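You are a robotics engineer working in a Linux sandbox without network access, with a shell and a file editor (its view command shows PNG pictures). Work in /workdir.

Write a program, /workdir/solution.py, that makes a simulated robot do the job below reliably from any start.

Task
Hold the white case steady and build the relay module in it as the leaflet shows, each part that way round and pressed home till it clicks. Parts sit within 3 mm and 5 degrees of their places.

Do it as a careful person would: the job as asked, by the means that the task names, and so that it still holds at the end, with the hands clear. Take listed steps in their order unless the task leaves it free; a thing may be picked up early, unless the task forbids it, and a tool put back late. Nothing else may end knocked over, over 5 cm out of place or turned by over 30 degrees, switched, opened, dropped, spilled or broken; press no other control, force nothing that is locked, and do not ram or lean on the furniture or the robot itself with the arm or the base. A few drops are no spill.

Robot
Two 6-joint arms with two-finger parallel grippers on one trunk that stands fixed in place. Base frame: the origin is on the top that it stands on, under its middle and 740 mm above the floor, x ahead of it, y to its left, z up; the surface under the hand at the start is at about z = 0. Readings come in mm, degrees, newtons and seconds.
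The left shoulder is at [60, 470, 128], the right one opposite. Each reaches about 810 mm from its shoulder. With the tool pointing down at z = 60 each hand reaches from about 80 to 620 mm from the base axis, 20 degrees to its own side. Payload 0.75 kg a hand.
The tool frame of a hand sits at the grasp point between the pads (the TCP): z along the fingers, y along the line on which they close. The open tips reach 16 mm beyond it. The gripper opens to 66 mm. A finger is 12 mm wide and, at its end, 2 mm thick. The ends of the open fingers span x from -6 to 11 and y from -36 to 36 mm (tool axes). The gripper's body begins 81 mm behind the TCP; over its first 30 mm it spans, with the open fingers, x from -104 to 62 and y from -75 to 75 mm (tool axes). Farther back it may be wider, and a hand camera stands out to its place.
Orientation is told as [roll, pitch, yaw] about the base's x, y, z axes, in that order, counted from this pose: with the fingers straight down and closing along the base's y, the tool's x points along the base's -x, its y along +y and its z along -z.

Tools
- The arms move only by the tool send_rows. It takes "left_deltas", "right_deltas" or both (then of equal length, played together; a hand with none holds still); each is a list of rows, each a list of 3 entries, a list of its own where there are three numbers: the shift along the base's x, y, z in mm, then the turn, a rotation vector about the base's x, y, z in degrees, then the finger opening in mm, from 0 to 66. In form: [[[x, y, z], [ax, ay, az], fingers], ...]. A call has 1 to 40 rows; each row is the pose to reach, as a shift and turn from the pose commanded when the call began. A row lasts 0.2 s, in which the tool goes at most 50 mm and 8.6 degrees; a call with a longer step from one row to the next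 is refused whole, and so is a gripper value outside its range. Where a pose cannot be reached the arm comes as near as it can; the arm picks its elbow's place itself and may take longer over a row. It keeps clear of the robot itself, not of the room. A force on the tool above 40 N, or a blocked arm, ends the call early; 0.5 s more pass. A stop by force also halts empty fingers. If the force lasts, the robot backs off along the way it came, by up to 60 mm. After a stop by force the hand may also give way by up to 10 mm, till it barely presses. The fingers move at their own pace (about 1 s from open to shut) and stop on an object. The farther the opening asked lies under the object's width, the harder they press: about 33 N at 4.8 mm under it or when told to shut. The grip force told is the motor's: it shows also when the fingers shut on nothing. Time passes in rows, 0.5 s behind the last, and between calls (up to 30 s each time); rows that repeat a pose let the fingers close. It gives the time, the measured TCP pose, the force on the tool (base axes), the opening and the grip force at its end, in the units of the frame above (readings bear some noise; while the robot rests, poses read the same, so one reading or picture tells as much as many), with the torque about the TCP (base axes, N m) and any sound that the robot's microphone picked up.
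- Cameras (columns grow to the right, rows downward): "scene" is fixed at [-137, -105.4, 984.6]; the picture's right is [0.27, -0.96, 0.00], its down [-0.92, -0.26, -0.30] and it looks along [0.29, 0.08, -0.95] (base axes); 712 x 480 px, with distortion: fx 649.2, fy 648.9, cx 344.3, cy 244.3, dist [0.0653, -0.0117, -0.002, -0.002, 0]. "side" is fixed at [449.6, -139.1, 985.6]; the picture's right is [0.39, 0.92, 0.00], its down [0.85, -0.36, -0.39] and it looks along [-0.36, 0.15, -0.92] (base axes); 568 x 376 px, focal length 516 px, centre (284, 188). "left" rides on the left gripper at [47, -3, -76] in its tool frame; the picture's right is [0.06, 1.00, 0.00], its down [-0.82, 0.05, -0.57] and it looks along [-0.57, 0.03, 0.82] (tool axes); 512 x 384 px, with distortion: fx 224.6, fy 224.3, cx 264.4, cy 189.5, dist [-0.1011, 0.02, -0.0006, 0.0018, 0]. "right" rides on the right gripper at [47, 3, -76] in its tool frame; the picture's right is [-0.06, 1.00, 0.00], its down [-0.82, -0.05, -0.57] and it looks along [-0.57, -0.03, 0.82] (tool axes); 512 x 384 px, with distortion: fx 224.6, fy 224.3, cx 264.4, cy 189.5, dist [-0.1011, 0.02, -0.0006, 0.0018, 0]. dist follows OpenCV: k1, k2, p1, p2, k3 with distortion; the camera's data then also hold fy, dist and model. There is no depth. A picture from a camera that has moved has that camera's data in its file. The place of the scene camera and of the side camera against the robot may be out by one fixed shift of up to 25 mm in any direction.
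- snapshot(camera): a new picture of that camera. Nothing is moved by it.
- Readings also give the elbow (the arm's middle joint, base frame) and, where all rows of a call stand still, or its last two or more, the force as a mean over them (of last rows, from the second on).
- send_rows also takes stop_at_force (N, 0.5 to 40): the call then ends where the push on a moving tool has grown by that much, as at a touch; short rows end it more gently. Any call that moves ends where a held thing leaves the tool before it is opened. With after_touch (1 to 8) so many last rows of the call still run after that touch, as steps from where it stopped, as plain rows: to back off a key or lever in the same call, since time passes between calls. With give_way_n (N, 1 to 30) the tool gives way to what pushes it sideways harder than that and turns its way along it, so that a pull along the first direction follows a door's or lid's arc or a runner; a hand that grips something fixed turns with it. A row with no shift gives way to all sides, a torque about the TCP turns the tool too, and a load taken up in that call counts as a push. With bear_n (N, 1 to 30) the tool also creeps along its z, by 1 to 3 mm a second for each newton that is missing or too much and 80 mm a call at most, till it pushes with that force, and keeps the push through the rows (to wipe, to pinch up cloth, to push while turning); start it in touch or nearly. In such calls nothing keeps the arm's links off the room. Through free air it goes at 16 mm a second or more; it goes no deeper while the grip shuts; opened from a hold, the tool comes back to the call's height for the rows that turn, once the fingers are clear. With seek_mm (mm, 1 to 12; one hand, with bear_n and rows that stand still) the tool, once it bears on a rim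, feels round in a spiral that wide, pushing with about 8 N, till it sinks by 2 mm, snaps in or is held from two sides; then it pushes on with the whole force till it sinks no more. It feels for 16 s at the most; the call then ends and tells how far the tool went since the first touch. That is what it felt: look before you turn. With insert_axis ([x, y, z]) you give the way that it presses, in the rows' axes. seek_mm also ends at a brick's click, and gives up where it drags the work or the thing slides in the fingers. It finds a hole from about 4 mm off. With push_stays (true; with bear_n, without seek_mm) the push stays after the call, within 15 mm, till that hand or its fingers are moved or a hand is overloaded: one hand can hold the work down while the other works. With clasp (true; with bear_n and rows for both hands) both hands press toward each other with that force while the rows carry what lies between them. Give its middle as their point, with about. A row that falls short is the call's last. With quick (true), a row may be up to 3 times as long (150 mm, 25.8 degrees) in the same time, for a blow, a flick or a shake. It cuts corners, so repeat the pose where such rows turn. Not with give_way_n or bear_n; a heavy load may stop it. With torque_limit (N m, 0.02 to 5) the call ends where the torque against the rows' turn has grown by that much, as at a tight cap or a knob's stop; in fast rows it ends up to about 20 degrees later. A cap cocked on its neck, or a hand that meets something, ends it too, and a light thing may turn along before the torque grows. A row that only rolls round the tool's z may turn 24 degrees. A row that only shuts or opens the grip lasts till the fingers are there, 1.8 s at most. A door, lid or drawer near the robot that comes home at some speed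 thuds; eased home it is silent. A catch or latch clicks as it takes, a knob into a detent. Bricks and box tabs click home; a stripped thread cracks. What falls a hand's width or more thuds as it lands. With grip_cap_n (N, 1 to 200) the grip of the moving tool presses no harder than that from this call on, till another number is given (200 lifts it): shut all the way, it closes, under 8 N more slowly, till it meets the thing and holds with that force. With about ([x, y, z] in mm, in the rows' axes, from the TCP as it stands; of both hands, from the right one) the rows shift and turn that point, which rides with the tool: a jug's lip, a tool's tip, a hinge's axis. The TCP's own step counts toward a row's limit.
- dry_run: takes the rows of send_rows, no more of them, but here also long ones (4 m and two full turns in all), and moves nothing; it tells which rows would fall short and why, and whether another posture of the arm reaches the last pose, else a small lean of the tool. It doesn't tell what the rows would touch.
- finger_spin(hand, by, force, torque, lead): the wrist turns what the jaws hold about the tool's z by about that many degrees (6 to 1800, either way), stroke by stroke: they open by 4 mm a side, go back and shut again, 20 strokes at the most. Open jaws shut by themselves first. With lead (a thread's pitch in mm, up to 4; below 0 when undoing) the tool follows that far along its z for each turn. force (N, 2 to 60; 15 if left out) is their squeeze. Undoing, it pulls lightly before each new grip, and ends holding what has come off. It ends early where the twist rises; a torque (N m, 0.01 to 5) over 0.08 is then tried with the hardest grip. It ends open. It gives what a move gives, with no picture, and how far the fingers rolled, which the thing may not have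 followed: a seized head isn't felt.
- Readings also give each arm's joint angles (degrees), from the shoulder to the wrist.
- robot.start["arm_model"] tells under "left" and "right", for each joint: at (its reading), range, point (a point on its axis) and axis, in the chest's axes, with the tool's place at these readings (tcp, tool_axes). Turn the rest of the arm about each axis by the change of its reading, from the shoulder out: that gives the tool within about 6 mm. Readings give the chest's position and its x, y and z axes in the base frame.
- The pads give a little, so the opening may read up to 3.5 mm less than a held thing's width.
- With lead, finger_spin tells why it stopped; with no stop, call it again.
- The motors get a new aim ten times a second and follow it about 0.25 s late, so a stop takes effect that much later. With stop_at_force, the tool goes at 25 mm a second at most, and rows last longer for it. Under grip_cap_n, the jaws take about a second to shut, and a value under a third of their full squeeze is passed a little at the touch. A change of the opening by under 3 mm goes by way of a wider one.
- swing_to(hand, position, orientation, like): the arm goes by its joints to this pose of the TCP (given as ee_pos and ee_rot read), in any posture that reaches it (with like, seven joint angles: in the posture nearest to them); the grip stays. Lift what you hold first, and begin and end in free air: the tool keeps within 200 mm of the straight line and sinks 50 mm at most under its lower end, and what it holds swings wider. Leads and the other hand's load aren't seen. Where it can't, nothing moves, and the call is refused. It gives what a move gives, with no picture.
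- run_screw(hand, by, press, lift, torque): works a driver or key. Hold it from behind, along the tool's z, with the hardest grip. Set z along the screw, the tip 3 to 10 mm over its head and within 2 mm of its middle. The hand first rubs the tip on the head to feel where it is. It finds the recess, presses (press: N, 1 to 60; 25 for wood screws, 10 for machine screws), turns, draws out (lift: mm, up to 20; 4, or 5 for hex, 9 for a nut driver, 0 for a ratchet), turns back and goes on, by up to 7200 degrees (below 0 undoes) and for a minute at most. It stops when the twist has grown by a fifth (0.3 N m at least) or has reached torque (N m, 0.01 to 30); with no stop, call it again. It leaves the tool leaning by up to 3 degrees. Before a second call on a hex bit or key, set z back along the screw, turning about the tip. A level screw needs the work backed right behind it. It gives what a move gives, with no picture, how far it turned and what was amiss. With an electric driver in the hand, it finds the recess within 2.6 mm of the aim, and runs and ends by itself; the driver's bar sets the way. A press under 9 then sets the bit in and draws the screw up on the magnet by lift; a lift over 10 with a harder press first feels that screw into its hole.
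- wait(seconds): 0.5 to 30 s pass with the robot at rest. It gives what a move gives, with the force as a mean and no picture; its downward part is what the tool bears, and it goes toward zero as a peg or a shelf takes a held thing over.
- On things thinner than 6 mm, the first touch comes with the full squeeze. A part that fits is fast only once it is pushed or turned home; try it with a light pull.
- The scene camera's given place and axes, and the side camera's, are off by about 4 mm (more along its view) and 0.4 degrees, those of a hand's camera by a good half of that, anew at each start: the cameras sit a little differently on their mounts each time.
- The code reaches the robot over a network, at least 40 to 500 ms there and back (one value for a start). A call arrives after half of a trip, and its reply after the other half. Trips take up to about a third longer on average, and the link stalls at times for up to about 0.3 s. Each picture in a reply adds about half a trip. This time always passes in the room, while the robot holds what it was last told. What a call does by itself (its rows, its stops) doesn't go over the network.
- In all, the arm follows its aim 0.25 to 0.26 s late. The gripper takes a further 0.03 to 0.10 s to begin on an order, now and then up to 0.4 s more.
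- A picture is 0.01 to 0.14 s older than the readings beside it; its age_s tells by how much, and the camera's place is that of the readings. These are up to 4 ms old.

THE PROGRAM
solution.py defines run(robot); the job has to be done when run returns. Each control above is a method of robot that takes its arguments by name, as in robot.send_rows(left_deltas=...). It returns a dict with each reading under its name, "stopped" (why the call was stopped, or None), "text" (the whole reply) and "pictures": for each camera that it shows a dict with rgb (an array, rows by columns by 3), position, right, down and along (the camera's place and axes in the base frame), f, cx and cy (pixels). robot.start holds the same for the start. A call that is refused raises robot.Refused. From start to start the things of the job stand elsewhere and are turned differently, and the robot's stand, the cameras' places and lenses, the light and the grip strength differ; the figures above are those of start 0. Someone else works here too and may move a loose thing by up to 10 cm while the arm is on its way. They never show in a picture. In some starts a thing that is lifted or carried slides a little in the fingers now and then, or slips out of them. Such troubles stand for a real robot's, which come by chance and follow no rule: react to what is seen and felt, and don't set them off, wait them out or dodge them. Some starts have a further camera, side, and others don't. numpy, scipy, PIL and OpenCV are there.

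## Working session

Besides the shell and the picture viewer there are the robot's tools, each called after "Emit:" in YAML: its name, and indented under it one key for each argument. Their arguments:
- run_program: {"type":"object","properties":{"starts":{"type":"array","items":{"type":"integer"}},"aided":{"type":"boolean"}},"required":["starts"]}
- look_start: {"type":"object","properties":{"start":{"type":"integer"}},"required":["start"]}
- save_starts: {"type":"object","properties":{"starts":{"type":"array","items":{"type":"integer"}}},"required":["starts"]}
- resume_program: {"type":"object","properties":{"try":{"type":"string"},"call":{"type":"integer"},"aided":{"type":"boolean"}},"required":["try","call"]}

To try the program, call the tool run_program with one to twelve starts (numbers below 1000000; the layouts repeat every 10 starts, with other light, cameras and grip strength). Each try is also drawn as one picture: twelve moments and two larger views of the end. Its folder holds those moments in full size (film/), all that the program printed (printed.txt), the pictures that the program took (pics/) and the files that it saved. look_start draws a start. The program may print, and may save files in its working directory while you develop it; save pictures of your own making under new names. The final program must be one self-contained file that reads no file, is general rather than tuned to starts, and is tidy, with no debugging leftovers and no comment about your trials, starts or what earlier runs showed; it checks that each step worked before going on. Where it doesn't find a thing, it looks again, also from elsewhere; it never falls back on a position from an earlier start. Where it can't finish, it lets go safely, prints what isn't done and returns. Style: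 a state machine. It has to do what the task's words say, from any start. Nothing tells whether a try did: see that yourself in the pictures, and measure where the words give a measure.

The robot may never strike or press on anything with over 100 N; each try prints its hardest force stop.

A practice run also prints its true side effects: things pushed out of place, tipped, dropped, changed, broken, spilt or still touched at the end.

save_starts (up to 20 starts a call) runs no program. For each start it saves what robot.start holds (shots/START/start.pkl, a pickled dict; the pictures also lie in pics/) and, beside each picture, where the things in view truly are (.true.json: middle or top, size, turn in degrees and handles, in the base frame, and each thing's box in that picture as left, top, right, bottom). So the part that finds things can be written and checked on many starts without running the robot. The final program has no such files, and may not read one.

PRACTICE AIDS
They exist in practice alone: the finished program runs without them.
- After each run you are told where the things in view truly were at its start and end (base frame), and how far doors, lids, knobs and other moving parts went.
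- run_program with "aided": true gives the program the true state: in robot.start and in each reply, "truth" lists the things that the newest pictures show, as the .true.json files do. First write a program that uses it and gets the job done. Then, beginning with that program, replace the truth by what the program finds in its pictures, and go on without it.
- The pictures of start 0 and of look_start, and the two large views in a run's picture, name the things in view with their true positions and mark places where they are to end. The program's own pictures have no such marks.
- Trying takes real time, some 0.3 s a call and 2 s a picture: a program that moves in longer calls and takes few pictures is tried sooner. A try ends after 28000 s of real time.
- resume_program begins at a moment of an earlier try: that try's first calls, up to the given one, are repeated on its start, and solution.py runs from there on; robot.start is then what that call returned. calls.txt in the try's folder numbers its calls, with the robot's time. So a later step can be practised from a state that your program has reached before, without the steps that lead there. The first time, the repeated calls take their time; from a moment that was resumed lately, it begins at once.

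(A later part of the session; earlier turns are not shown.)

View /workdir/runs/062_start147/film.png

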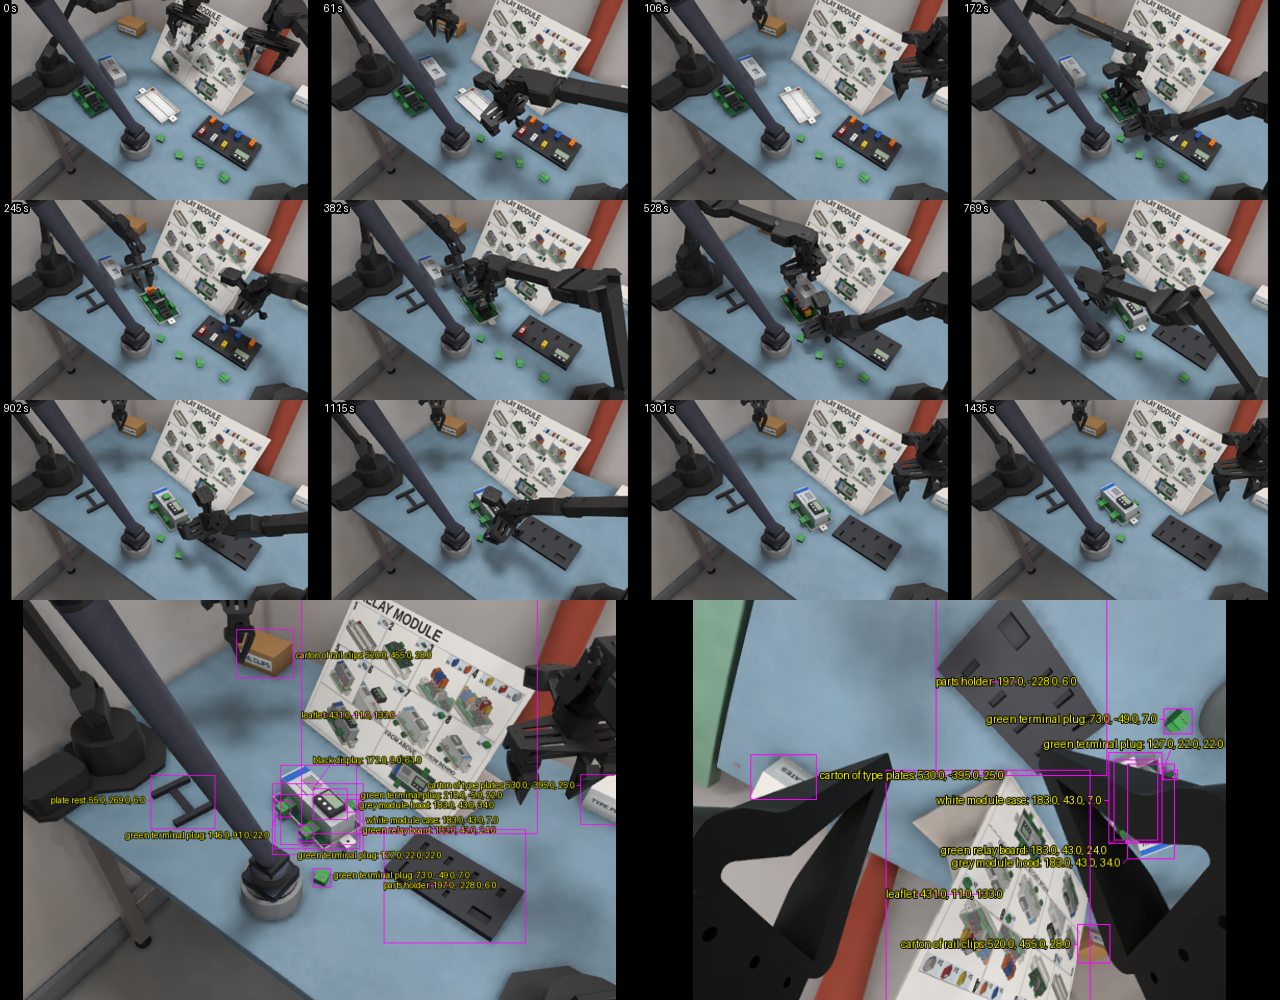

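```bash
cd /workdir; sed -n '1p;900p' runs/062_start147/calls.txt | cut -c1-300; awk '{print}' runs/062_start147/calls.txt | sed -n '780,1221p' | grep -n "dry_run\|swing_to\|stopped\|reach" | cut -c1-150 | awk 'NR%3==0' | head -70; grep -n "def on_choose" -A48 src/k_job.py; grep -n "def draw" -A40 src/*.py | cut -d- -f3-
```

```text
1 0.9 s swing_to
900 1152.7 s dry_run
22:801 1085.0 s dry_run
25:804 1085.7 s dry_run
28:807 1086.3 s dry_run
31:810 1086.9 s dry_run
34:813 1087.6 s dry_run
37:816 1088.2 s dry_run
40:819 1088.8 s dry_run
51:830 1102.9 s swing_to
55:834 1107.2 s dry_run
58:837 1107.8 s dry_run
61:840 1108.5 s dry_run
64:843 1109.0 s dry_run
67:846 1109.7 s dry_run
70:849 1110.3 s dry_run
73:852 1111.0 s dry_run
84:863 1125.1 s swing_to
88:867 1129.4 s dry_run
91:870 1129.9 s dry_run
94:873 1130.5 s dry_run
97:876 1131.0 s dry_run
100:879 1131.7 s dry_run
103:882 1132.3 s dry_run
106:885 1132.9 s dry_run
119:898 1148.7 s swing_to
123:902 1153.0 s dry_run
126:905 1153.6 s dry_run
129:908 1154.2 s dry_run
132:911 1154.8 s dry_run
135:914 1155.5 s dry_run
138:917 1156.0 s dry_run
141:920 1156.7 s dry_run
153:932 1171.6 s swing_to
157:936 1176.0 s dry_run
160:939 1176.5 s dry_run
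163:942 1177.1 s dry_run
166:945 1177.7 s dry_run
169:948 1178.4 s dry_run
172:951 1179.0 s dry_run
175:954 1179.6 s dry_run
187:966 1194.5 s swing_to
191:970 1198.7 s dry_run
194:973 1199.3 s dry_run
197:976 1199.9 s dry_run
200:979 1200.4 s dry_run
203:982 1201.2 s dry_run
206:985 1201.8 s dry_run
209:988 1202.4 s dry_run
221:1000 1217.4 s swing_to
225:1004 1221.7 s dry_run
228:1007 1222.4 s dry_run
231:1010 1222.9 s dry_run
234:1013 1223.6 s dry_run
242:1021 1229.8 s dry_run
245:1024 1230.4 s dry_run
248:1027 1231.0 s dry_run
251:1030 1231.6 s dry_run
266:1045 1269.9 s dry_run
269:1048 1270.6 s dry_run
272:1051 1271.1 s dry_run
275:1054 1271.7 s dry_run
278:1057 1272.3 s dry_run
290:1069 1289.2 s swing_to
294:1073 1294.3 s dry_run
297:1076 1294.8 s dry_run
300:1079 1295.4 s dry_run
303:1082 1296.1 s dry_run
310:1089 1301.2 s dry_run
313:1092 1301.7 s dry_run
316:1095 1302.3 s dry_run
319:1098 1302.9 s dry_run
124:    def on_choose(self):
125-        if self.tries > TRIES_A_STEP:
126-            return State.FINISH
127-        if any(arm.mount is None for arm in self.arms.values()):
128-            return State.SURVEY
129-        if self.lost():
130-            return State.FIND
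131-        if self.toppled():
132-            return State.SET_DOWN if self.loads() else State.STAND_UP
133-        step = self.step = self.next_step()
134-        if step is None:
135-            return State.FINISH
136-        if step.is_sideways:
137-            self.clear_hands()
138-        self.follow_case()
139-        parts = self.parts_for(step)
140-        self.plan = self.best_plan(step, parts)
141-        is_badly_held = self.misfits > 2 or self.plan.score < ENOUGH / 3
142-        if any(is_badly_held or part.host.hand != step.hand for part in self.loads()):
143-            return State.SET_DOWN
144-        if self.plan.score < ENOUGH and not isinstance(parts[0].host, Arm):
145-            remedy, self.target = self.remedy(step, parts, self.plan.score)
146-            if self.target:
147-                return remedy
148-        if self.plan.take:
149-            return State.HOLD
150-        if step.name in self.done:
151-            self.pops_before[step.name] = self.link.pops
152-        self.case.astray, parts[0].root().astray = self.tries % 3 == 1, self.tries % 3 == 1 and not self.loads()
153-        raise Trouble(f'there is no room to put the {step.name} in')
154-
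155-    def on_make_room(self):
156-        place, hold = self.target
157-        self.clear_hands()
158-        self.slides += 1
159-        self.grasp(hold)
160-        self.last_place = None
161-        self.draw(hold, place)
162-        return State.CHOOSE
163-
164-    def on_relay(self):
165-        pick, host, place = self.target
166-        self.clear_hands()
167-        self.pick(pick)
168-        self.relays += 1
169-        self.lay(pick.thing, host, place)
170-        return State.CHOOSE
171-
172-    def on_set_down(self):
src/j_work.py:59:    def draw(self, hold, place):
        """Draws a thing that the fingers hold over the table, and lets go of it."""
        arm, thing = self.arms[hold.hand], hold.thing
        grasp = inverse(thing.pose()) @ arm.pose
        goal = place @ grasp
        arm.slide(goal, speed=4, free=False)
        for _ in range(3):
            lag = step_between(arm.pose, goal) * [1, 1, 0, 0, 0, 1]
            arm.aim_at(stepped(arm.aim, 0.7 * lag), speed=3, rest=1, free=False)
        reached = arm.pose @ inverse(grasp)
        thing.put(None, upright(*reached[:2, 3], 0, yaw_of(reached)))
        self.let_go(arm, hold.grip)
        self.spot(self.look(arm), thing)

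    def pick(self, take):
        arm, part = self.arms[take.hand], take.thing
        self.grasp(take)
        part.put(arm, squared(inverse(arm.pose) @ part.pose(arm), inverse(take.grasp)))
        arm.slide(above(arm.pose, 12), speed=5)
        self.leave(arm, STANDOFF - 12)
        self.watch(self.look(arm), part, JUST_TAKEN)

    def lay(self, part, host, place):
        """Sets a held part down, on the table or on another thing."""
        arm = part.host

        def goal(height):
            return above((host.pose(arm) if host else np.eye(4)) @ place @ inverse(part.place), height)

        self.go(arm, goal(STANDOFF))
        view = self.look(arm)
        self.watch(view, part)
        if host:
            self.spot(view, host.root())
        arm.slide(goal(7))
        arm.settle(goal(6), 1.5, tries=2)
        arm.slide(goal(-2), speed=3, free=False)
        part.put(host, place)
        part.floor = 0.0
        self.let_go(arm, part.held_by)


src/j_work.py:211:    def draw_out(self, step, part):
        """Draws a part back along its way in; one that sticks fast is left where it is."""
        arm, axis = part.host, (part.pose() @ inverse(step.home))[:3, :3] @ step.axis
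        goal = shift(*axis * (self.offset(step, part)[0] - step.depth - 14)) @ arm.pose
        with suppress(Blocked):
            arm.slide(goal, speed=4, free=False)
            arm.settle(goal, 2.0, tries=3)
        with suppress(Missing):
            self.keep_in_sight(step, part)
        gap = self.offset(step, part)[0]
        if gap < min(step.depth - 2, 5) and self.is_near_home(step, part, 4):
            part.put(self.case, step.short_of_home(max(gap, 0)))

    def retreat(self, arm, step):
        """Takes a hand away from whatever it touches."""
        arm.relax()
        if self.load(arm) and self.is_near_home(step, self.load(arm), 25):
            self.draw_out(step, self.load(arm))
        if not self.load(arm):
            arm.relax()
            arm.grip(min(arm.gap + 14, OPEN))
        self.leave(arm, min(STANDOFF, 130 - arm.pose[2, 3]))
```

```bash
cd /workdir; cat src/i_*.py | grep -n "def " ; grep -n "def remedy\|def make_room\|def room_for\|def relay_for\|def relay\b" src/*.py; cat dev/plan_test.py | head -60
```

```text
17:def viewpoint(grasp):
22:def way_in(grasp):
26:def way_along(first, last):
49:def best_first(options):
53:def paired(takes, holds):
64:def supposing(thing, place, host=None):
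75:    def __init__(self, robot):
79:    def times_spurned(self, grasp):
82:    def weigh(self, hand, grip, thing, choices, shared=None, force=NO_FORCE):
115:    def leeway(self, option):
127:    def allowed(self, options):
136:    def push(self, step):
140:    def takes(self, step, part=None):
154:    def reaches(self, part, grips):
162:    def picks(self, part, grips=None):
168:    def ear_holds(self, hand, place=None, force=NO_FORCE):
175:    def holds(self, step):
178:    def best_plan(self, step, parts):
187:    def is_clear(self, thing, margin):
194:    def room_for(self, steps, floor=0.0, part=None):
202:    def roomier_place(self, steps, slides=SHORT_SLIDES, part=None, share=1.0):
217:    def sliding_hold(self, place):
224:    def is_astray(self, place):
229:    def way_back(self):
239:    def way_clear(self, plug):
262:    def free_places(self, part, attitude=np.eye(4)):
275:    def laying(self, pick, host, place):
282:    def spare_place(self, part):
291:    def handier_place(self, step, parts, score):
310:    def righting(self, part):
src/i_plan.py:194:    def room_for(self, steps, floor=0.0, part=None):
src/k_job.py:70:    def remedy(self, step, parts, score):
exec(open('plan_lib.py').read())
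def may(arm,pose,op):
    B=placed(pose,hand_balls(op));a=np.linalg.norm(B[:,:2]-shoulder(arm.hand)[:2],axis=1)-104;b=B[:,2]-79
    return (np.hypot(np.maximum(a,0),np.maximum(b,0))-B[:,3]).min()>10 and ball_gaps(B,POST_BALLS[:2]).min()>12
Arm.may_reach=may;Job.clear_hands=lambda j:setattr(j,"hold",None)
for st in eval(sys.argv[1]):
    job=mk(st);out=[];t0=time.time();job.berth=job.case.pose().copy()
    while len(job.done)<14:
        try:s=Job.__dict__['on_choose'].__closure__[0].cell_contents(job)
        except Trouble as t:out.append(str(t));break
        if s is State.MAKE_ROOM:out.append(f'ROOM{job.target[1].thing.name[:4]} {step_between(job.berth if job.target[1].thing is job.case else job.target[1].thing.place,job.target[0])[[0,1,5]].round()} {job.target[1].hand} {job.target[1].score:.0f}');job.target[1].thing.place=job.target[0];job.slides+=1;job.hold=None
        elif s is State.RELAY:p,h,pl=job.target;out.append(f'R{"h" if h else to_twist(pl)[[0,1,5]].round()}{p.score:.0f}');p.thing.put(h,pl);job.relays+=1;job.hold=None
        else:
            P=job.plan;out.append((f'{job.step.name[:3]} {P.score:.0f}' if job.step.kind in('plug','board','hood') or P.score<9 else '')+(f'[{desc(P.take.grasp)} {desc(P.hold.grasp)} e{reachable(P.take.hand,job.case.pose()@job.step.home@P.take.grasp)[2]:.0f}]' if job.step.is_sideways else '')+('' if P.hold is job.hold else 'H'));job.hold=P.hold;job.part.put(job.case,job.step.home);job.done[job.step.name]=job.part;job.link.clicks+=1;job.pops_before[job.step.name]=0;job.slides=job.relays=0
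    print(st,' '.join(out),f'{time.time()-t0:.0f}s',flush=True)
```

```bash
cd /workdir; sed -n '75,330p' src/i_plan.py; sed -n '20,122p' src/k_job.py; sed -n '1,58p' src/j_work.py; sed -n '785,832p' runs/062_start147/calls.txt | tr '\n' ';'; ls runs/062_start147/pics | tail -32 | tr '\n' ' '; cat dev/plan_lib.py
```

```text
    def __init__(self, robot):
        super().__init__(robot)
        self.spurned, self.latest = [], None

    def times_spurned(self, grasp):
        return sum(np.allclose(grasp, other) for other in self.spurned)

    def weigh(self, hand, grip, thing, choices, shared=None, force=NO_FORCE):
        """Scores choices of (grasp, cost, poses that it needs) by their least gap; fingers need less than the rest.

        The poses come in runs of three, within which the forearm should not roll over. The first so many poses
        are shared with the other arm; a force is made in the first one.
        """
        solved = [(grasp, cost, poses, postures) for grasp, cost, poses in choices
                  if len(postures := postures_for(hand, poses)) == len(poses)]
        if not solved:
            return []
        grasps, costs, poses, postures = map(np.array, zip(*solved))
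        room, finger = Room(hand, HAND_BALLS, self.boxes([thing])), np.r_[TIP_BALLS, ROOT_BALLS]
        fingers = np.r_[both_fingers(finger, grip.width), both_fingers(finger, grip.opening)]
        balls, weights = placed(poses, fingers), np.where(fingers[:, 2] > -20, 8, 3)
        gaps = np.minimum(box_gaps(balls, room.boxes), ball_gaps(balls, room.balls) - 3) * weights
        to_limits = np.minimum(postures - JOINT_LOW, JOINT_HIGH - postures).min(axis=2)
        slack = np.minimum(np.abs(postures[..., 4]) - 8, to_limits - 3)
        clear = room.clearance(postures.reshape(-1, 6)).reshape(slack.shape)
        aims = np.array([[joints + bend(hand, joints, force)] for joints in postures[:, 0]])
        as_read = np.concatenate([postures, aims], axis=1).reshape(-1, 6) - self.arms[hand].offsets
        to_post = ball_gaps(arm_balls(hand, as_read, HAND_BALLS), POST_BALLS).reshape(len(poses), -1).min(axis=1) - 1
        scores = np.minimum(np.min([gaps.min(axis=2), 2.5 * slack, clear], axis=(0, 2)), 2 * to_post).clip(0, ROOMY)
        rolls = np.ptp(postures[..., 3].reshape(len(poses), -1, 3), axis=2).max(axis=1)
        scores *= (1 - costs) * np.interp(postures[:, 0, 2], *STEADINESS) * np.where(rolls > 90, 0.4, 1)
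        options = []
        for score, grasp, joints, aim in zip(scores, grasps, postures, aims):
            if score > 0:
                taken = arm_balls(hand, np.r_[joints[:shared], aim], hand_balls(grip.opening)).reshape(-1, 4)
                taken = taken[np.linalg.norm(taken[:, :2] - self.case.pose()[:2, 3], axis=1) < 280]
                score *= 0.4 ** self.times_spurned(grasp)
                options.append(Option(score, hand, grip, grasp, thing, taken))
        return best_first(options)

    def leeway(self, option):
        """How freely the robot, which keeps its hands off its own feet, lets a hand take a thing where it lies."""
        arm, pose, opening = self.arms[option.hand], option.thing.pose() @ option.grasp, option.grip.opening
        balls = placed(pose, hand_balls(opening))
        gap = min(box_gaps(balls, BASE_PLATES).min(), ball_gaps(balls, POST_BALLS[:2]).min() - 4)
        inward = unit(min(FEET - pose[:3, 3] * [1, 1, 0], key=norm)) + DOWN / 2
        for margin, share in ((8, 1.0), (3, 0.5), (0, 0.2)):
            tests = (arm.may_reach(above(shift(*margin * inward) @ pose, rise), opening) for rise in (30, 0))
            if gap > margin + 26 or (gap > margin - 10 and all(tests)):
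                return share
        return 0.0

    def allowed(self, options):
        """The options that the robot allows, scored by their leeway, until enough of them have full leeway."""
        found, free = [], 0
        for option in best_first(options):
            share = self.leeway(option) if free < 12 else 0.0
            option.score, free = share * option.score, free + (share == 1)
            found += [option] * (share > 0)
        return best_first(found)

    def push(self, step):
        """The force that a step usually needs."""
        return (PLUG_PUSHES[3] if step.is_sideways else DOWN_PUSHES[1]) * self.case.pose()[:3, :3] @ step.axis

    def takes(self, step, part=None):
        """Ways to bring a part home."""
        grip, case = GRIPS[step.kind], self.case.pose()
        before = case @ step.short_of_home(step.depth + 8)
        in_hand = part is not None and isinstance(part.host, Arm)
        choices = [(grasp, cost, [case @ step.home @ grasp, before @ grasp, above(before @ grasp, 35)]
                    + (way_in(part.pose() @ grasp) if part and not in_hand else []))
                   for grasp, cost in ([(inverse(part.place), 0)] if in_hand else grip.grasps())]
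        options = self.weigh(step.hand, grip, part, choices, force=self.push(step))
        carried = [Thing(step.name, step.kind, above(before, height)).balls() for height in (0, 35)]
        for option in options:
            option.balls = np.concatenate([option.balls, *carried])
        return self.allowed(options) if part and not in_hand and part.root() is not self.case else options

    def reaches(self, part, grips):
        """Ways for either hand to take a part, only to lay it elsewhere."""
        options = []
        for hand, grip in itertools.product(HANDS, grips):
            choices = [(grasp, cost, way_in(part.pose() @ grasp)) for grasp, cost in grip.grasps()]
            options += self.weigh(hand, grip, part, choices)
        return best_first(options)

    def picks(self, part, grips=None):
        picks = self.allowed(self.reaches(part, grips or [part.grip()]))
        if not picks and not grips and part.may_topple and not part.is_upright_plug:
            picks = self.allowed(self.reaches(part, [part.cross_grip()]))
        return picks[:6]

    def ear_holds(self, hand, place=None, force=NO_FORCE):
        """Ways to hold the case where it is, or to draw it to a place."""
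        grip, here = GRIPS[hand + ' ear'], self.case.pose()
        choices = [(grasp, cost / 3, way_in(here @ grasp) if place is None else way_along(here @ grasp, place @ grasp))
                   for grasp, cost in grip.grasps()]
        return self.weigh(hand, grip, self.case, choices, 1, force)

    def holds(self, step):
        return self.ear_holds(OTHER[step.hand], force=-self.push(step) * step.is_sideways)

    def best_plan(self, step, parts):
        """The best plan for a step; the present hold is kept where it will do."""
        takes = [take for part in parts for take in self.takes(step, part)]
        if self.hold and self.hold.hand != step.hand and not step.is_sideways:
            plan = paired(takes, [self.hold])
            if plan.score > 0.6 * self.hold.score:
                return plan
        return paired(takes, self.holds(step)) if takes else Plan()

    def is_clear(self, thing, margin):
        """Whether a thing, with what sits in it, keeps a margin from all else."""
        own = [other for other in self.known() if other.root() is thing]
        balls = np.concatenate([placed(other.pose() @ inverse(other.place), other.balls()) for other in own])
        fixed = np.r_[POST_BALLS, BASE_BALLS]
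        return min(box_gaps(balls, BASE_PLATES + self.boxes(own)).min(), ball_gaps(balls, fixed).min()) > margin

    def room_for(self, steps, floor=0.0, part=None):
        """The least score that the case's place allows the steps; it stops counting at a floor."""
        least = ROOMY
        for step in steps:
            takes = self.takes(step, part) if least > floor else []
            least = min(least, paired(takes, self.holds(step)).score if takes and takes[0].score > floor else 0)
        return least

    def roomier_place(self, steps, slides=SHORT_SLIDES, part=None, share=1.0):
        """A place near the case's berth where the steps have more room, or a share of the way there, and a hold."""
        here, best, most = self.case.pose(), None, max(1.5 * self.room_for(steps, 0, part), ENOUGH / 2)
        places = [stepped(self.berth, np.r_[apply(turn(z=way), [length, 0, 0]), 0, 0, yaw])
                  for length, way, yaw in itertools.product(*slides) if length or not way]
        for place in sorted(places, key=lambda place: norm(step_between(here, place) * [1, 1, 1, 1, 1, 1.8])):
            if best and most > ENOUGH * (1.2 if self.is_astray(place) else 2):
                continue
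            with supposing(self.case, place):
                score = self.room_for(steps, most, part) if self.is_clear(self.case, 10) else 0
            goal = stepped(here, share * step_between(here, place))
            if score > most and (hold := self.sliding_hold(goal)):
                best, most = (goal, hold), 1.2 * score
        return best

    def sliding_hold(self, place):
        here = self.case.pose()
        with supposing(self.case, stepped(here, step_between(here, place) / 2)):
            hands = HANDS if self.is_clear(self.case, 0) else ()
        holds = [hold for hand in hands for hold in self.ear_holds(hand, place)]
        return best_first(holds)[0] if holds else None

    def is_astray(self, place):
        """Whether a place is too far from the case's first one to leave the case there."""
        step = step_between(self.berth, place)
        return norm(step[:2]) > 37 or abs(step[5]) > 23

    def way_back(self):
        """A free place for the case, nearer to its first one, and a hold to slide it there."""
        for share in (0.15, 0.3, 0.0, 0.45):
            place = stepped(self.berth, share * step_between(self.berth, self.case.pose()))
            with supposing(self.case, place):
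                is_free = self.is_clear(self.case, 5)
            if is_free and (hold := self.sliding_hold(place)):
                return place, hold
        return None

    def way_clear(self, plug):
        """A place to draw a plug to that is hemmed in, and a hold to pinch it by.

        The pinch takes what lies farthest from the robot's nearest foot, or else the plug's two ends.
        """
        here = plug.pose()
        outward = unit(min(here[:3, 3] - FEET, key=norm)) @ here[:3, :3]
        facing = np.degrees(np.arctan2(outward[1], outward[0]))
        grips = [Grip(24, 46, out * outward[:2], 1.5, (facing, facing + 180), PINCH_LEANS, 12) for out in (3, 6, 9)]
        grips.append(Grip(26, 38, (0, 0), 1.5, (0, 180), PINCH_LEANS, 12))
        for length, angle in itertools.product((65, 45, 25), (0, -40, 40, -80, 80)):
            place, holds = here @ shift(*apply(turn(z=angle), length * outward)), []
            with supposing(plug, place):
                is_free = self.is_clear(plug, length / 3)
            for hand, grip in itertools.product(HANDS, grips * bool(is_free)):
                off_middle = (norm(grip.middle) / 10) ** 2
                choices = [(grasp, cost + (1 - cost) * off_middle, way_along(here @ grasp, place @ grasp))
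                           for grasp, cost in grip.grasps()]
                holds += self.weigh(hand, grip, plug, choices)
            if holds := self.allowed(holds):
                return place, holds[0]
        return None

    def free_places(self, part, attitude=np.eye(4)):
        """Where a part may be laid, as host and place, spot by spot: a plug on the fitted hood, or on the table."""
        hood, here, yaws = self.things['hood'], part.pose(), range(0, 360, 30)
        is_hood_free = hood.host is self.case and not any(plug.host is hood for plug in self.plugs)
        if part.is_upright_plug and is_hood_free:
            yield [(hood, upright(-22, 0, hood.shape.high[2], yaw)) for yaw in yaws]
        for spot in sorted(SPARE_SPOTS, key=lambda spot: norm(here[:2, 3] - spot)):
            places = []
            for place in [upright(*spot, 0, yaw_of(here) + yaw) @ attitude for yaw in yaws]:
                with supposing(part, place):
                    places += [(None, place)] * bool(self.is_clear(part, 30))
            yield places

    def laying(self, pick, host, place):
        """The score for laying a part down with the grasp that took it."""
        part = pick.thing
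        with supposing(part, place, host):
            options = self.weigh(pick.hand, pick.grip, part, [(pick.grasp, 0, way_in(part.pose() @ pick.grasp))])
        return options[0].score if options else 0.0

    def spare_place(self, part):
        """A place where the hand can lay what it holds."""
        pick = Option(ROOMY, part.host.hand, part.held_by, inverse(part.place), part, NO_BALLS)
        for places in self.free_places(part):
            best = max(places, key=lambda place: self.laying(pick, *place), default=None)
            if best and self.laying(pick, *best) > ENOUGH:
                return best
        raise Trouble(f'there is no room to lay the {part.name} down')

    def handier_place(self, step, parts, score):
        """A way to take one of the parts, the most awkward first, and a place from which it is easier to bring home."""
        holds, most, best = self.holds(step), 1.5 * score, None
        for picks in sorted(filter(None, map(self.picks, parts)), key=lambda picks: picks[0].score):
            part = picks[0].thing
            for places in self.free_places(part):
                for host, place in places:
                    with supposing(part, place, host):
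                        onward = paired(self.takes(step, part), holds).score
                    for pick in picks if onward > most else []:
                        score = onward * pick.score * self.laying(pick, host, place) / ROOMY ** 2
                        if score > most:
                            most, best = score, (pick, host, place)
                if best and most > 0.3 * picks[0].score * self.room_for([step]) / ROOMY:
                    break
            if best:
                return best
        return None

    def righting(self, part):
        """A way to take a toppled part, and a place: a quarter turn nearer to upright, or else handier for that."""
        steep = [part.grip((180,), (-50, -54, -45)), part.grip((0,), (40, 36, 45))]
        for is_turned in (False,) if part.host else (True, False):
            picks, best = self.picks(part, steep if is_turned else None), (0.0, None, None)
            attitude = resting(part.shape, QUARTER_TURN) if is_turned else np.eye(4)
            for places in self.free_places(part, attitude) if picks else ():
                for _, place in places:
                    with supposing(part, place):
                        onward = ROOMY if is_turned else max([0] + [way.score for way in self.reaches(part, steep)])
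                    for pick in picks if onward > ENOUGH else ():
                        score = onward * pick.score * self.laying(pick, None, place) / ROOMY ** 2
                        best = max(best, (score, pick, place), key=lambda way: way[0])
                if best[0] > 0.6 * picks[0].score:
                    break
            if best[0] > is_turned * ENOUGH:
                return best[1:]
        return None, None

    def run(self):
        while self.state is not State.END:
            try:
                self.state = getattr(self, 'on_' + self.state.name.lower())()
            except Exception as trouble:  # no fault of any kind may leave the hands on the work
                print(f'{self.state.name}: {trouble}')
                self.tries, self.trouble = self.tries + 1, trouble
                self.spurn(trouble)
                last_resort = State.END if self.state is State.GIVE_UP else State.GIVE_UP
                self.state = last_resort if self.tries > TRIES_A_STEP + 4 else State.RECOVER
        undone = [step.name for step in STEPS if step.name not in self.done]
        undone += ['a part that came loose again'] * self.is_any_loose()
        print('Not done: ' + ', '.join(undone) if undone else 'The module is built.')

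    @property
    def part(self):
        return self.plan.take.thing

    def spurn(self, trouble):
        """Marks the grasps that have led to a trouble, so that the next plan prefers others."""
        if self.state in (State.ALIGN, State.PRESS) and (isinstance(trouble, Blocked) or self.misfits > 1):
            self.spurned += [self.plan.take.grasp, self.plan.hold.grasp]
        elif self.latest and (isinstance(trouble, Blocked) or self.tries > 1):
            self.spurned += [self.latest.grasp]
        self.latest = None

    def has_clicked(self):
        """Whether the part has clicked; a latch that lets go and takes again also clicks."""
        clicks, pops = self.link.clicks - self.clicks_before, self.link.pops - self.pops_before[self.step.name]
        return clicks > pops or (clicks > 0 and self.offset(self.step, self.part)[0] < 3)

    def is_any_loose(self):
        return self.link.clicks - self.link.pops < len(self.done)

    def next_step(self):
        """The leaflet's next step; but first any part within reach that may have come loose since it was pressed."""
        done, pops = STEPS[:len(self.done)], self.link.pops if self.is_any_loose() else 0
        within_reach = list(itertools.dropwhile(lambda step: step.kind != 'hood', done)) or done[::-1]
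        doubtful = [step for step in within_reach if self.pops_before[step.name] < pops]
        if doubtful and self.repeats < REPEATS and not self.loads():
            return doubtful[0]
        return next(iter(STEPS[len(done):]), None)

    def parts_for(self, step):
        """The parts that would do for a step."""
        part = self.done.get(step.name) or self.load(self.arms[step.hand]) or self.things.get(step.name)
        spare = [plug for plug in self.plugs if plug not in self.done.values()]
        return [part] if part else [plug for plug in spare if plug.host] or spare

    def remedy(self, step, parts, score):
        """A state that would make a tight step roomier, and its target; that is None where nothing would help."""
        room = self.room_for([step])
        if room < ENOUGH / (1 + self.slides) and self.slides < 4:
            alike = [other for other in STEPS if other.kind == step.kind and other.name not in self.done]
            slide = self.roomier_place(alike or [step]) or self.roomier_place([step])
            for share in (1.0, 0.5, 0.25) if room < ENOUGH / 2 else ():
                slide = slide or self.roomier_place([step], LONG_SLIDES, share=share)
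            if slide:
                return State.MAKE_ROOM, slide
        if room <= (2 + self.relays) * score or parts[0].host is self.case:
            return None, None
        relay = self.handier_place(step, parts, score) if self.relays < 4 else None
        score, parts = (relay[0].score, [relay[0].thing]) if relay else (score, parts)
        if step.kind == 'plug' and score < ENOUGH / 2 and self.slides < 6:
            for slide in filter(None, (self.way_clear(plug) for plug in parts if plug.host is None)):
                if slide[1].score > 2 * score:
                    return State.MAKE_ROOM, slide
        if step.hides_case and not relay and score < ENOUGH / 2 and self.slides < 4:
            return State.MAKE_ROOM, self.roomier_place([step], part=parts[0])
        return State.RELAY, relay

    def follow_case(self):
        """The case's berth is where it stood at first, or where someone else has put it since."""
        here = self.case.pose().copy()
        if self.berth is None or (self.last_place is not None and norm((here - self.last_place)[:2, 3]) > 25):
            self.berth = here
        self.last_place = here

    def clear_hands(self):
        for arm in sorted(self.arms.values(), key=lambda arm: arm is self.holder):
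            if arm is self.holder:
                self.free_case()
            self.rest(arm)

    def on_survey(self):
        for arm in self.arms.values():
            self.rest(arm)
            self.calibrate(arm)
        return State.FIND

    def on_find(self):
        """Finds whatever has no known place."""
        self.clear_hands()
        views = self.overviews()
        if self.things['leaflet'].place is None:
            self.find_leaflet(views)
        for kind in dict.fromkeys(thing.kind for thing in self.lost()):
            self.find([thing for thing in self.lost() if thing.kind == kind], views)
        board, rails = self.things['board'], self.things['rails']
        if rails.place is None:
            rails.put(None, above(board.pose(), -board.floor))
        return State.CHOOSE
# ----------------------------------------------------------------------------
# The handwork: taking hold, lining up, pressing home and letting go.
# ----------------------------------------------------------------------------

SEEK_PUSH = 16


def squared(place, planned):
    """A place in the hand, as the pads correct it: centred between them, and flat on both."""
    x, _, z, _, pitch, _ = to_twist(inverse(PAD) @ place @ inverse(planned) @ PAD)
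    return PAD @ shift(x, 0, z) @ turn(y=pitch) @ inverse(PAD) @ planned


class Worker(Planner):
    def sight(self, arm, thing, grasp):
        """Looks at a thing that the hand is about to grasp, and makes sure that it still lies there."""
        root, planned = thing.root(), thing.pose()
        self.go(arm, viewpoint(planned @ grasp))
        self.spot(self.look(arm), root)
        if norm(step_between(planned, thing.pose())) > 15:
            raise Moved(root)

    def grasp(self, option):
        """Shuts the fingers on a thing, by sight."""
        arm, thing, grip, grasp = self.arms[option.hand], option.thing, option.grip, option.grasp
        self.latest, thing.held_by = option, grip
        self.sight(arm, thing, grasp)
        height = thing.shape.high[2] - grip.tips_z + 7
        arm.slide(above(thing.pose(arm) @ grasp, height), grip.opening)
        for _ in range(3):
            view, expected = self.look(arm), thing.pose(arm)
            self.track(view, thing.root(), NEAR, CLEAR_FIT)
            if thing.host:
                self.track(view, thing, STEADY)
            arm.settle(above(thing.pose(arm) @ grasp, height), 1.5, tries=2)
            if norm(step_between(expected, thing.pose(arm))[:3]) < 5:
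                break
        arm.slide(above(thing.pose(arm) @ grasp, 1.0), speed=8)
        arm.settle(thing.pose(arm) @ grasp, 0.8, tries=3)
        arm.check(arm.grip(0))
        if not grip.is_met_by(arm.gap):
            self.let_go(arm, grip)
            raise Missing(thing)

    def let_go(self, arm, grip):
        arm.relax()
        arm.grip(grip.opening)
        arm.rise(STANDOFF)

    def hold_case(self, hold):
        self.grasp(hold)
        self.hold = hold

    def free_case(self):
        hold, self.hold = self.hold, None
        if hold:
            self.let_go(self.arms[hold.hand], hold.grip)

785 1062.8 s send_rows;786 1062.9 s snapshot;787 1064.5 s send_rows;788 1064.7 s snapshot;789 1066.6 s send_rows;790 1066.8 s snapshot;791 1068.0 s send_rows;792 1070.1 s send_rows;793 1070.3 s snapshot;794 1075.2 s send_rows;795 1076.3 s send_rows;796 1078.2 s send_rows;797 1079.8 s send_rows;798 1081.1 s swing_to;799 1084.4 s send_rows;800 1084.8 s dry_run;801 1085.0 s dry_run;802 1085.2 s dry_run;803 1085.5 s dry_run;804 1085.7 s dry_run;805 1085.9 s dry_run;806 1086.2 s dry_run;807 1086.3 s dry_run;808 1086.5 s dry_run;809 1086.7 s dry_run;810 1086.9 s dry_run;811 1087.1 s dry_run;812 1087.4 s dry_run;813 1087.6 s dry_run;814 1087.8 s dry_run;815 1088.0 s dry_run;816 1088.2 s dry_run;817 1088.4 s dry_run;818 1088.6 s dry_run;819 1088.8 s dry_run;820 1089.0 s dry_run;821 1089.2 s dry_run;822 1092.7 s send_rows;823 1092.9 s snapshot;824 1095.0 s send_rows;825 1096.7 s wait;826 1097.6 s send_rows;827 1098.6 s send_rows;828 1099.7 s send_rows;829 1101.9 s send_rows;830 1102.9 s swing_to;831 1106.5 s send_rows;832 1106.8 s dry_run;814_left.json 814_left.png 823_left.json 823_left.png 825_left.json 825_left.png 827_left.json 827_left.png 831_left.json 831_left.png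 833_left.json 833_left.png 836_left.json 836_left.png 838_left.json 838_left.png 840_left.json 840_left.png 842_left.json 842_left.png 844_left.json 844_left.png 847_left.json 847_left.png 877_right.json 877_right.png 911_right.json 911_right.png 944_right.json 944_right.png 979_right.json 979_right.png import pickle,glob,json,time,sys
exec(open('/tmp/lib.py').read())
def all_truth(st):
    T={}
    for f in glob.glob(f'/workdir/shots/{st}/pics/*.true.json')+glob.glob(f'/workdir/shots/{st+10}/pics/*.true.json'):
        for t in json.load(open(f))['things']:
            if not any(u['name']==t['name'] and norm(np.subtract(u['centre'],t['centre']))<8 for u in T.values()):T[len(T)]=t
    return list(T.values())
class R:pass
def desc(G):
    return f"y{yaw_of(G@FINGERS_DOWN):.0f}p{np.degrees(np.arcsin(G[:3,2]@(turn(z=yaw_of(G@FINGERS_DOWN))[:3,0])))*-1:.0f}" if G is not None else '-'
def mk(st):
    r=R();r.start=pickle.load(open(f'/workdir/shots/{st}/start.pkl','rb'));job=Job(r);from_truth(job,all_truth(st))
    for a in job.arms.values():a.mount=np.eye(4)
    return job
def plan_all(job,first=10,last=14):
    out=[];sc=[]
    for k,step in enumerate(STEPS[:last]):
        if k<first:job.things[step.name].put(job.case,step.home);continue
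        parts=[job.things[step.name]] if step.name in job.things else [t for t in job.plugs if t.host is None]
        takes=sorted([o for p in parts for o in job.takes(step,p)],key=lambda o:-o.score);holds=job.holds(step)
        P=job.paired(takes,holds);sc.append(P.score)
        if P.take:out.append(f"{P.score:.0f}({P.take.score:.0f},{P.hold.score:.0f},{ball_gaps(P.take.balls,P.hold.balls).min():.0f}) {desc(P.take.grasp)} H{desc(P.hold.grasp)}@{P.hold.grasp[0,3]-step.home[0,3]:.0f}")
        else:out.append(f'none({len(takes)},{len(holds)})')
        (P.take.thing if P.take else parts[0]).put(job.case,step.home)
    return sc,' | '.join(out)
```

```bash
cd /workdir; cat dev/e27.py; cat dev/mkexp.sh; grep -n "PINCH_LEANS =\|POST_BALLS =\|FEET =\|BASE_PLATES =\|^ENOUGH\|ROOMY\b.*=\|TRIES_A_STEP\b.*=" -A1 src/*.py | cut -c1-200 | head -30; grep -n "def slide" -A32 src/f_arm.py; grep -n "def aim_for" -A12 src/f_arm.py; grep -n "def grasps" -B16 -A12 src/*.py | cut -d- -f3-; sed -n 14,30p src/i_plan.py
```

```text
def main(r):
    job=Job(r)
    if int(r.start['left_ee_pos'][0])%2:job.link.fixed_cameras=['scene'];print('no side')
    job.run()
cd /workdir; (echo "import sys"; cat src/[a-z]_*.py dev/exp_head.py "$@") > ${OUT:-solution.py}
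src/e_kin.py:133:POST_BALLS = np.r_[[[0, 0, 14, 50], [0, 0, 36, 49], [0, 0, 74, 40]], beads([-10, 0, 115, 23], [-198, 0, 640, 23], 24)]
src/e_kin.py-134-BASE_BALLS = np.array([[60 + x, y, z, r] for y in (-470, 470)
--
src/e_kin.py:138:BASE_PLATES = [(shift(60, y) @ turn(z=yaw), np.array([-102.0, -42, 0]), np.array([102.0, 42, 78]))
src/e_kin.py-139-               for y in (-470, 470) for yaw in (0, 45, 90, 135)]
--
src/i_plan.py:7:ROOMY, ENOUGH = 16.0, 5.0
src/i_plan.py-8-STEADINESS = (20, 42, 60), (0.2, 0.4, 1.0)  # by the elbow's angle: a stretched arm moves in jerks
--
src/i_plan.py:12:FEET = np.array([[0.0, 0, 0], [60, 470, 0], [60, -470, 0]])
src/i_plan.py:13:PINCH_LEANS = (-24, -36, 24, 32, 0)
src/i_plan.py-14-SPARE_SPOTS = [(x, y) for x in (90, 140, 40, 190, 240, 290) for y in (-130, -180, -230, -280, 130, 180, 230, 280)]
--
src/k_job.py:7:TRIES_A_STEP = 14
src/k_job.py-8-REPEATS = 10
202:    def slide(self, goal, opening=None, speed=14.0, **options):
203-        return self.follow(self.line(goal), opening, speed, **options)
204-
205-    def rise(self, height):
206-        """Goes straight up, as far as the arm reaches."""
207-        for share in (1, 0.7, 0.4) if height > 5 else ():
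208-            goal = shift(z=share * height) @ self.pose
209-            if reachable(self.hand, goal, self.joints) is not None:
210-                return self.slide(goal)
211-
212-
213-class Link:
214-    """The robot's controls, keeping both arms' readings up to date."""
215-
216-    def __init__(self, robot):
217-        self.robot, self.reply = robot, robot.start
218-        self.arms = {hand: Arm(hand, self) for hand in HANDS}
219-        self.fixed_cameras = [camera for camera in ('scene', 'side') if camera in robot.start['pictures']]
220-        self.clicks = self.pops = 0
221-
222-    def send(self, aims, **options):
223-        """Sends the aims of one arm or both through poses, one a row."""
224-        for arm, poses in aims.items():
225-            steps = [step_between(arm.aim, pose) for pose in poses]
226-            options[arm.hand + '_deltas'] = [[s[:3].tolist(), s[3:].tolist(), arm.opening] for s in steps]
227-        reply = self.call('send_rows', **options)
228-        for arm, poses in aims.items():
229-            arm.aim = poses[-1]
230-            if 'is now the measured' in reply['text']:
231-                arm.aim, arm.droop, arm.adrift = arm.read_pose, USUAL_DROOP, True
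232-            arm.adrift |= 'out of reach' in reply['text']
233-        return reply
234-
92:    def aim_for(self, goal, slack=0.0):
93-        """The aim that just draws the arm to the goal.
94-
95-        Wrist joints that are within slack degrees stay, and the stiffer joints make up for them.
96-        """
97-        wanted = self.solve(goal)
98-        if wanted is None:
99-            raise Blocked(f'the {self.hand} arm cannot reach its goal')
100-        error = wrapped(wanted - self.joints)
101-        stays = (np.abs(error) < slack) & (np.arange(6) >= 3)
102-        if stays.any():
103-            rates = jacobian(self.hand, self.joints)[:3]
104-            error[:3] += np.linalg.solve(rates[:, :3], rates[:, stays] @ error[stays])
               'orange relay 2': (72.8, 30), 'radio': (-75, -30), 'converter': (-31, -30),
               'fuse': (7, -30), 'display': (67, -30)}
TWO_WAY_KINDS = ('orange', 'blue', 'converter', 'fuse')


@dataclass(eq=False)
class Grip:
    """Where the fingers take a thing, in its frame."""
    width: float
    opening: float       # before and after the hold
    middle: tuple        # x and y of the pads
    tips_z: float
    yaws: tuple          # directions in which the hand may face
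    pitches: tuple       # leans of the hand, the best first
    slack: float = 3.5   # by how much the width may be off

src/g_things.py:29:    def grasps(self):
        """Every grasp, with a small cost for being less handy."""
        return [(grasp_pose(self, yaw, pitch), 0.03 * rank)
                for yaw in self.yaws for rank, pitch in enumerate(self.pitches)]

    def is_met_by(self, gap):
        return abs(gap - self.width + 1) < self.slack


@dataclass
class Step:
    """One part's way home, in the case's frame."""
    name: str
SPARE_SPOTS = [(x, y) for x in (90, 140, 40, 190, 240, 290) for y in (-130, -180, -230, -280, 130, 180, 230, 280)]


def viewpoint(grasp):
    """Where the hand first looks at what it is going to grasp."""
    return above(grasp @ shift(z=-45), 18)


def way_in(grasp):
    return [grasp, above(grasp, STANDOFF), viewpoint(grasp)]


def way_along(first, last):
    """The poses of a hand that takes a thing, draws it over the table and lets go."""
    return way_in(first) + [first, last, above(last, STANDOFF)]
```

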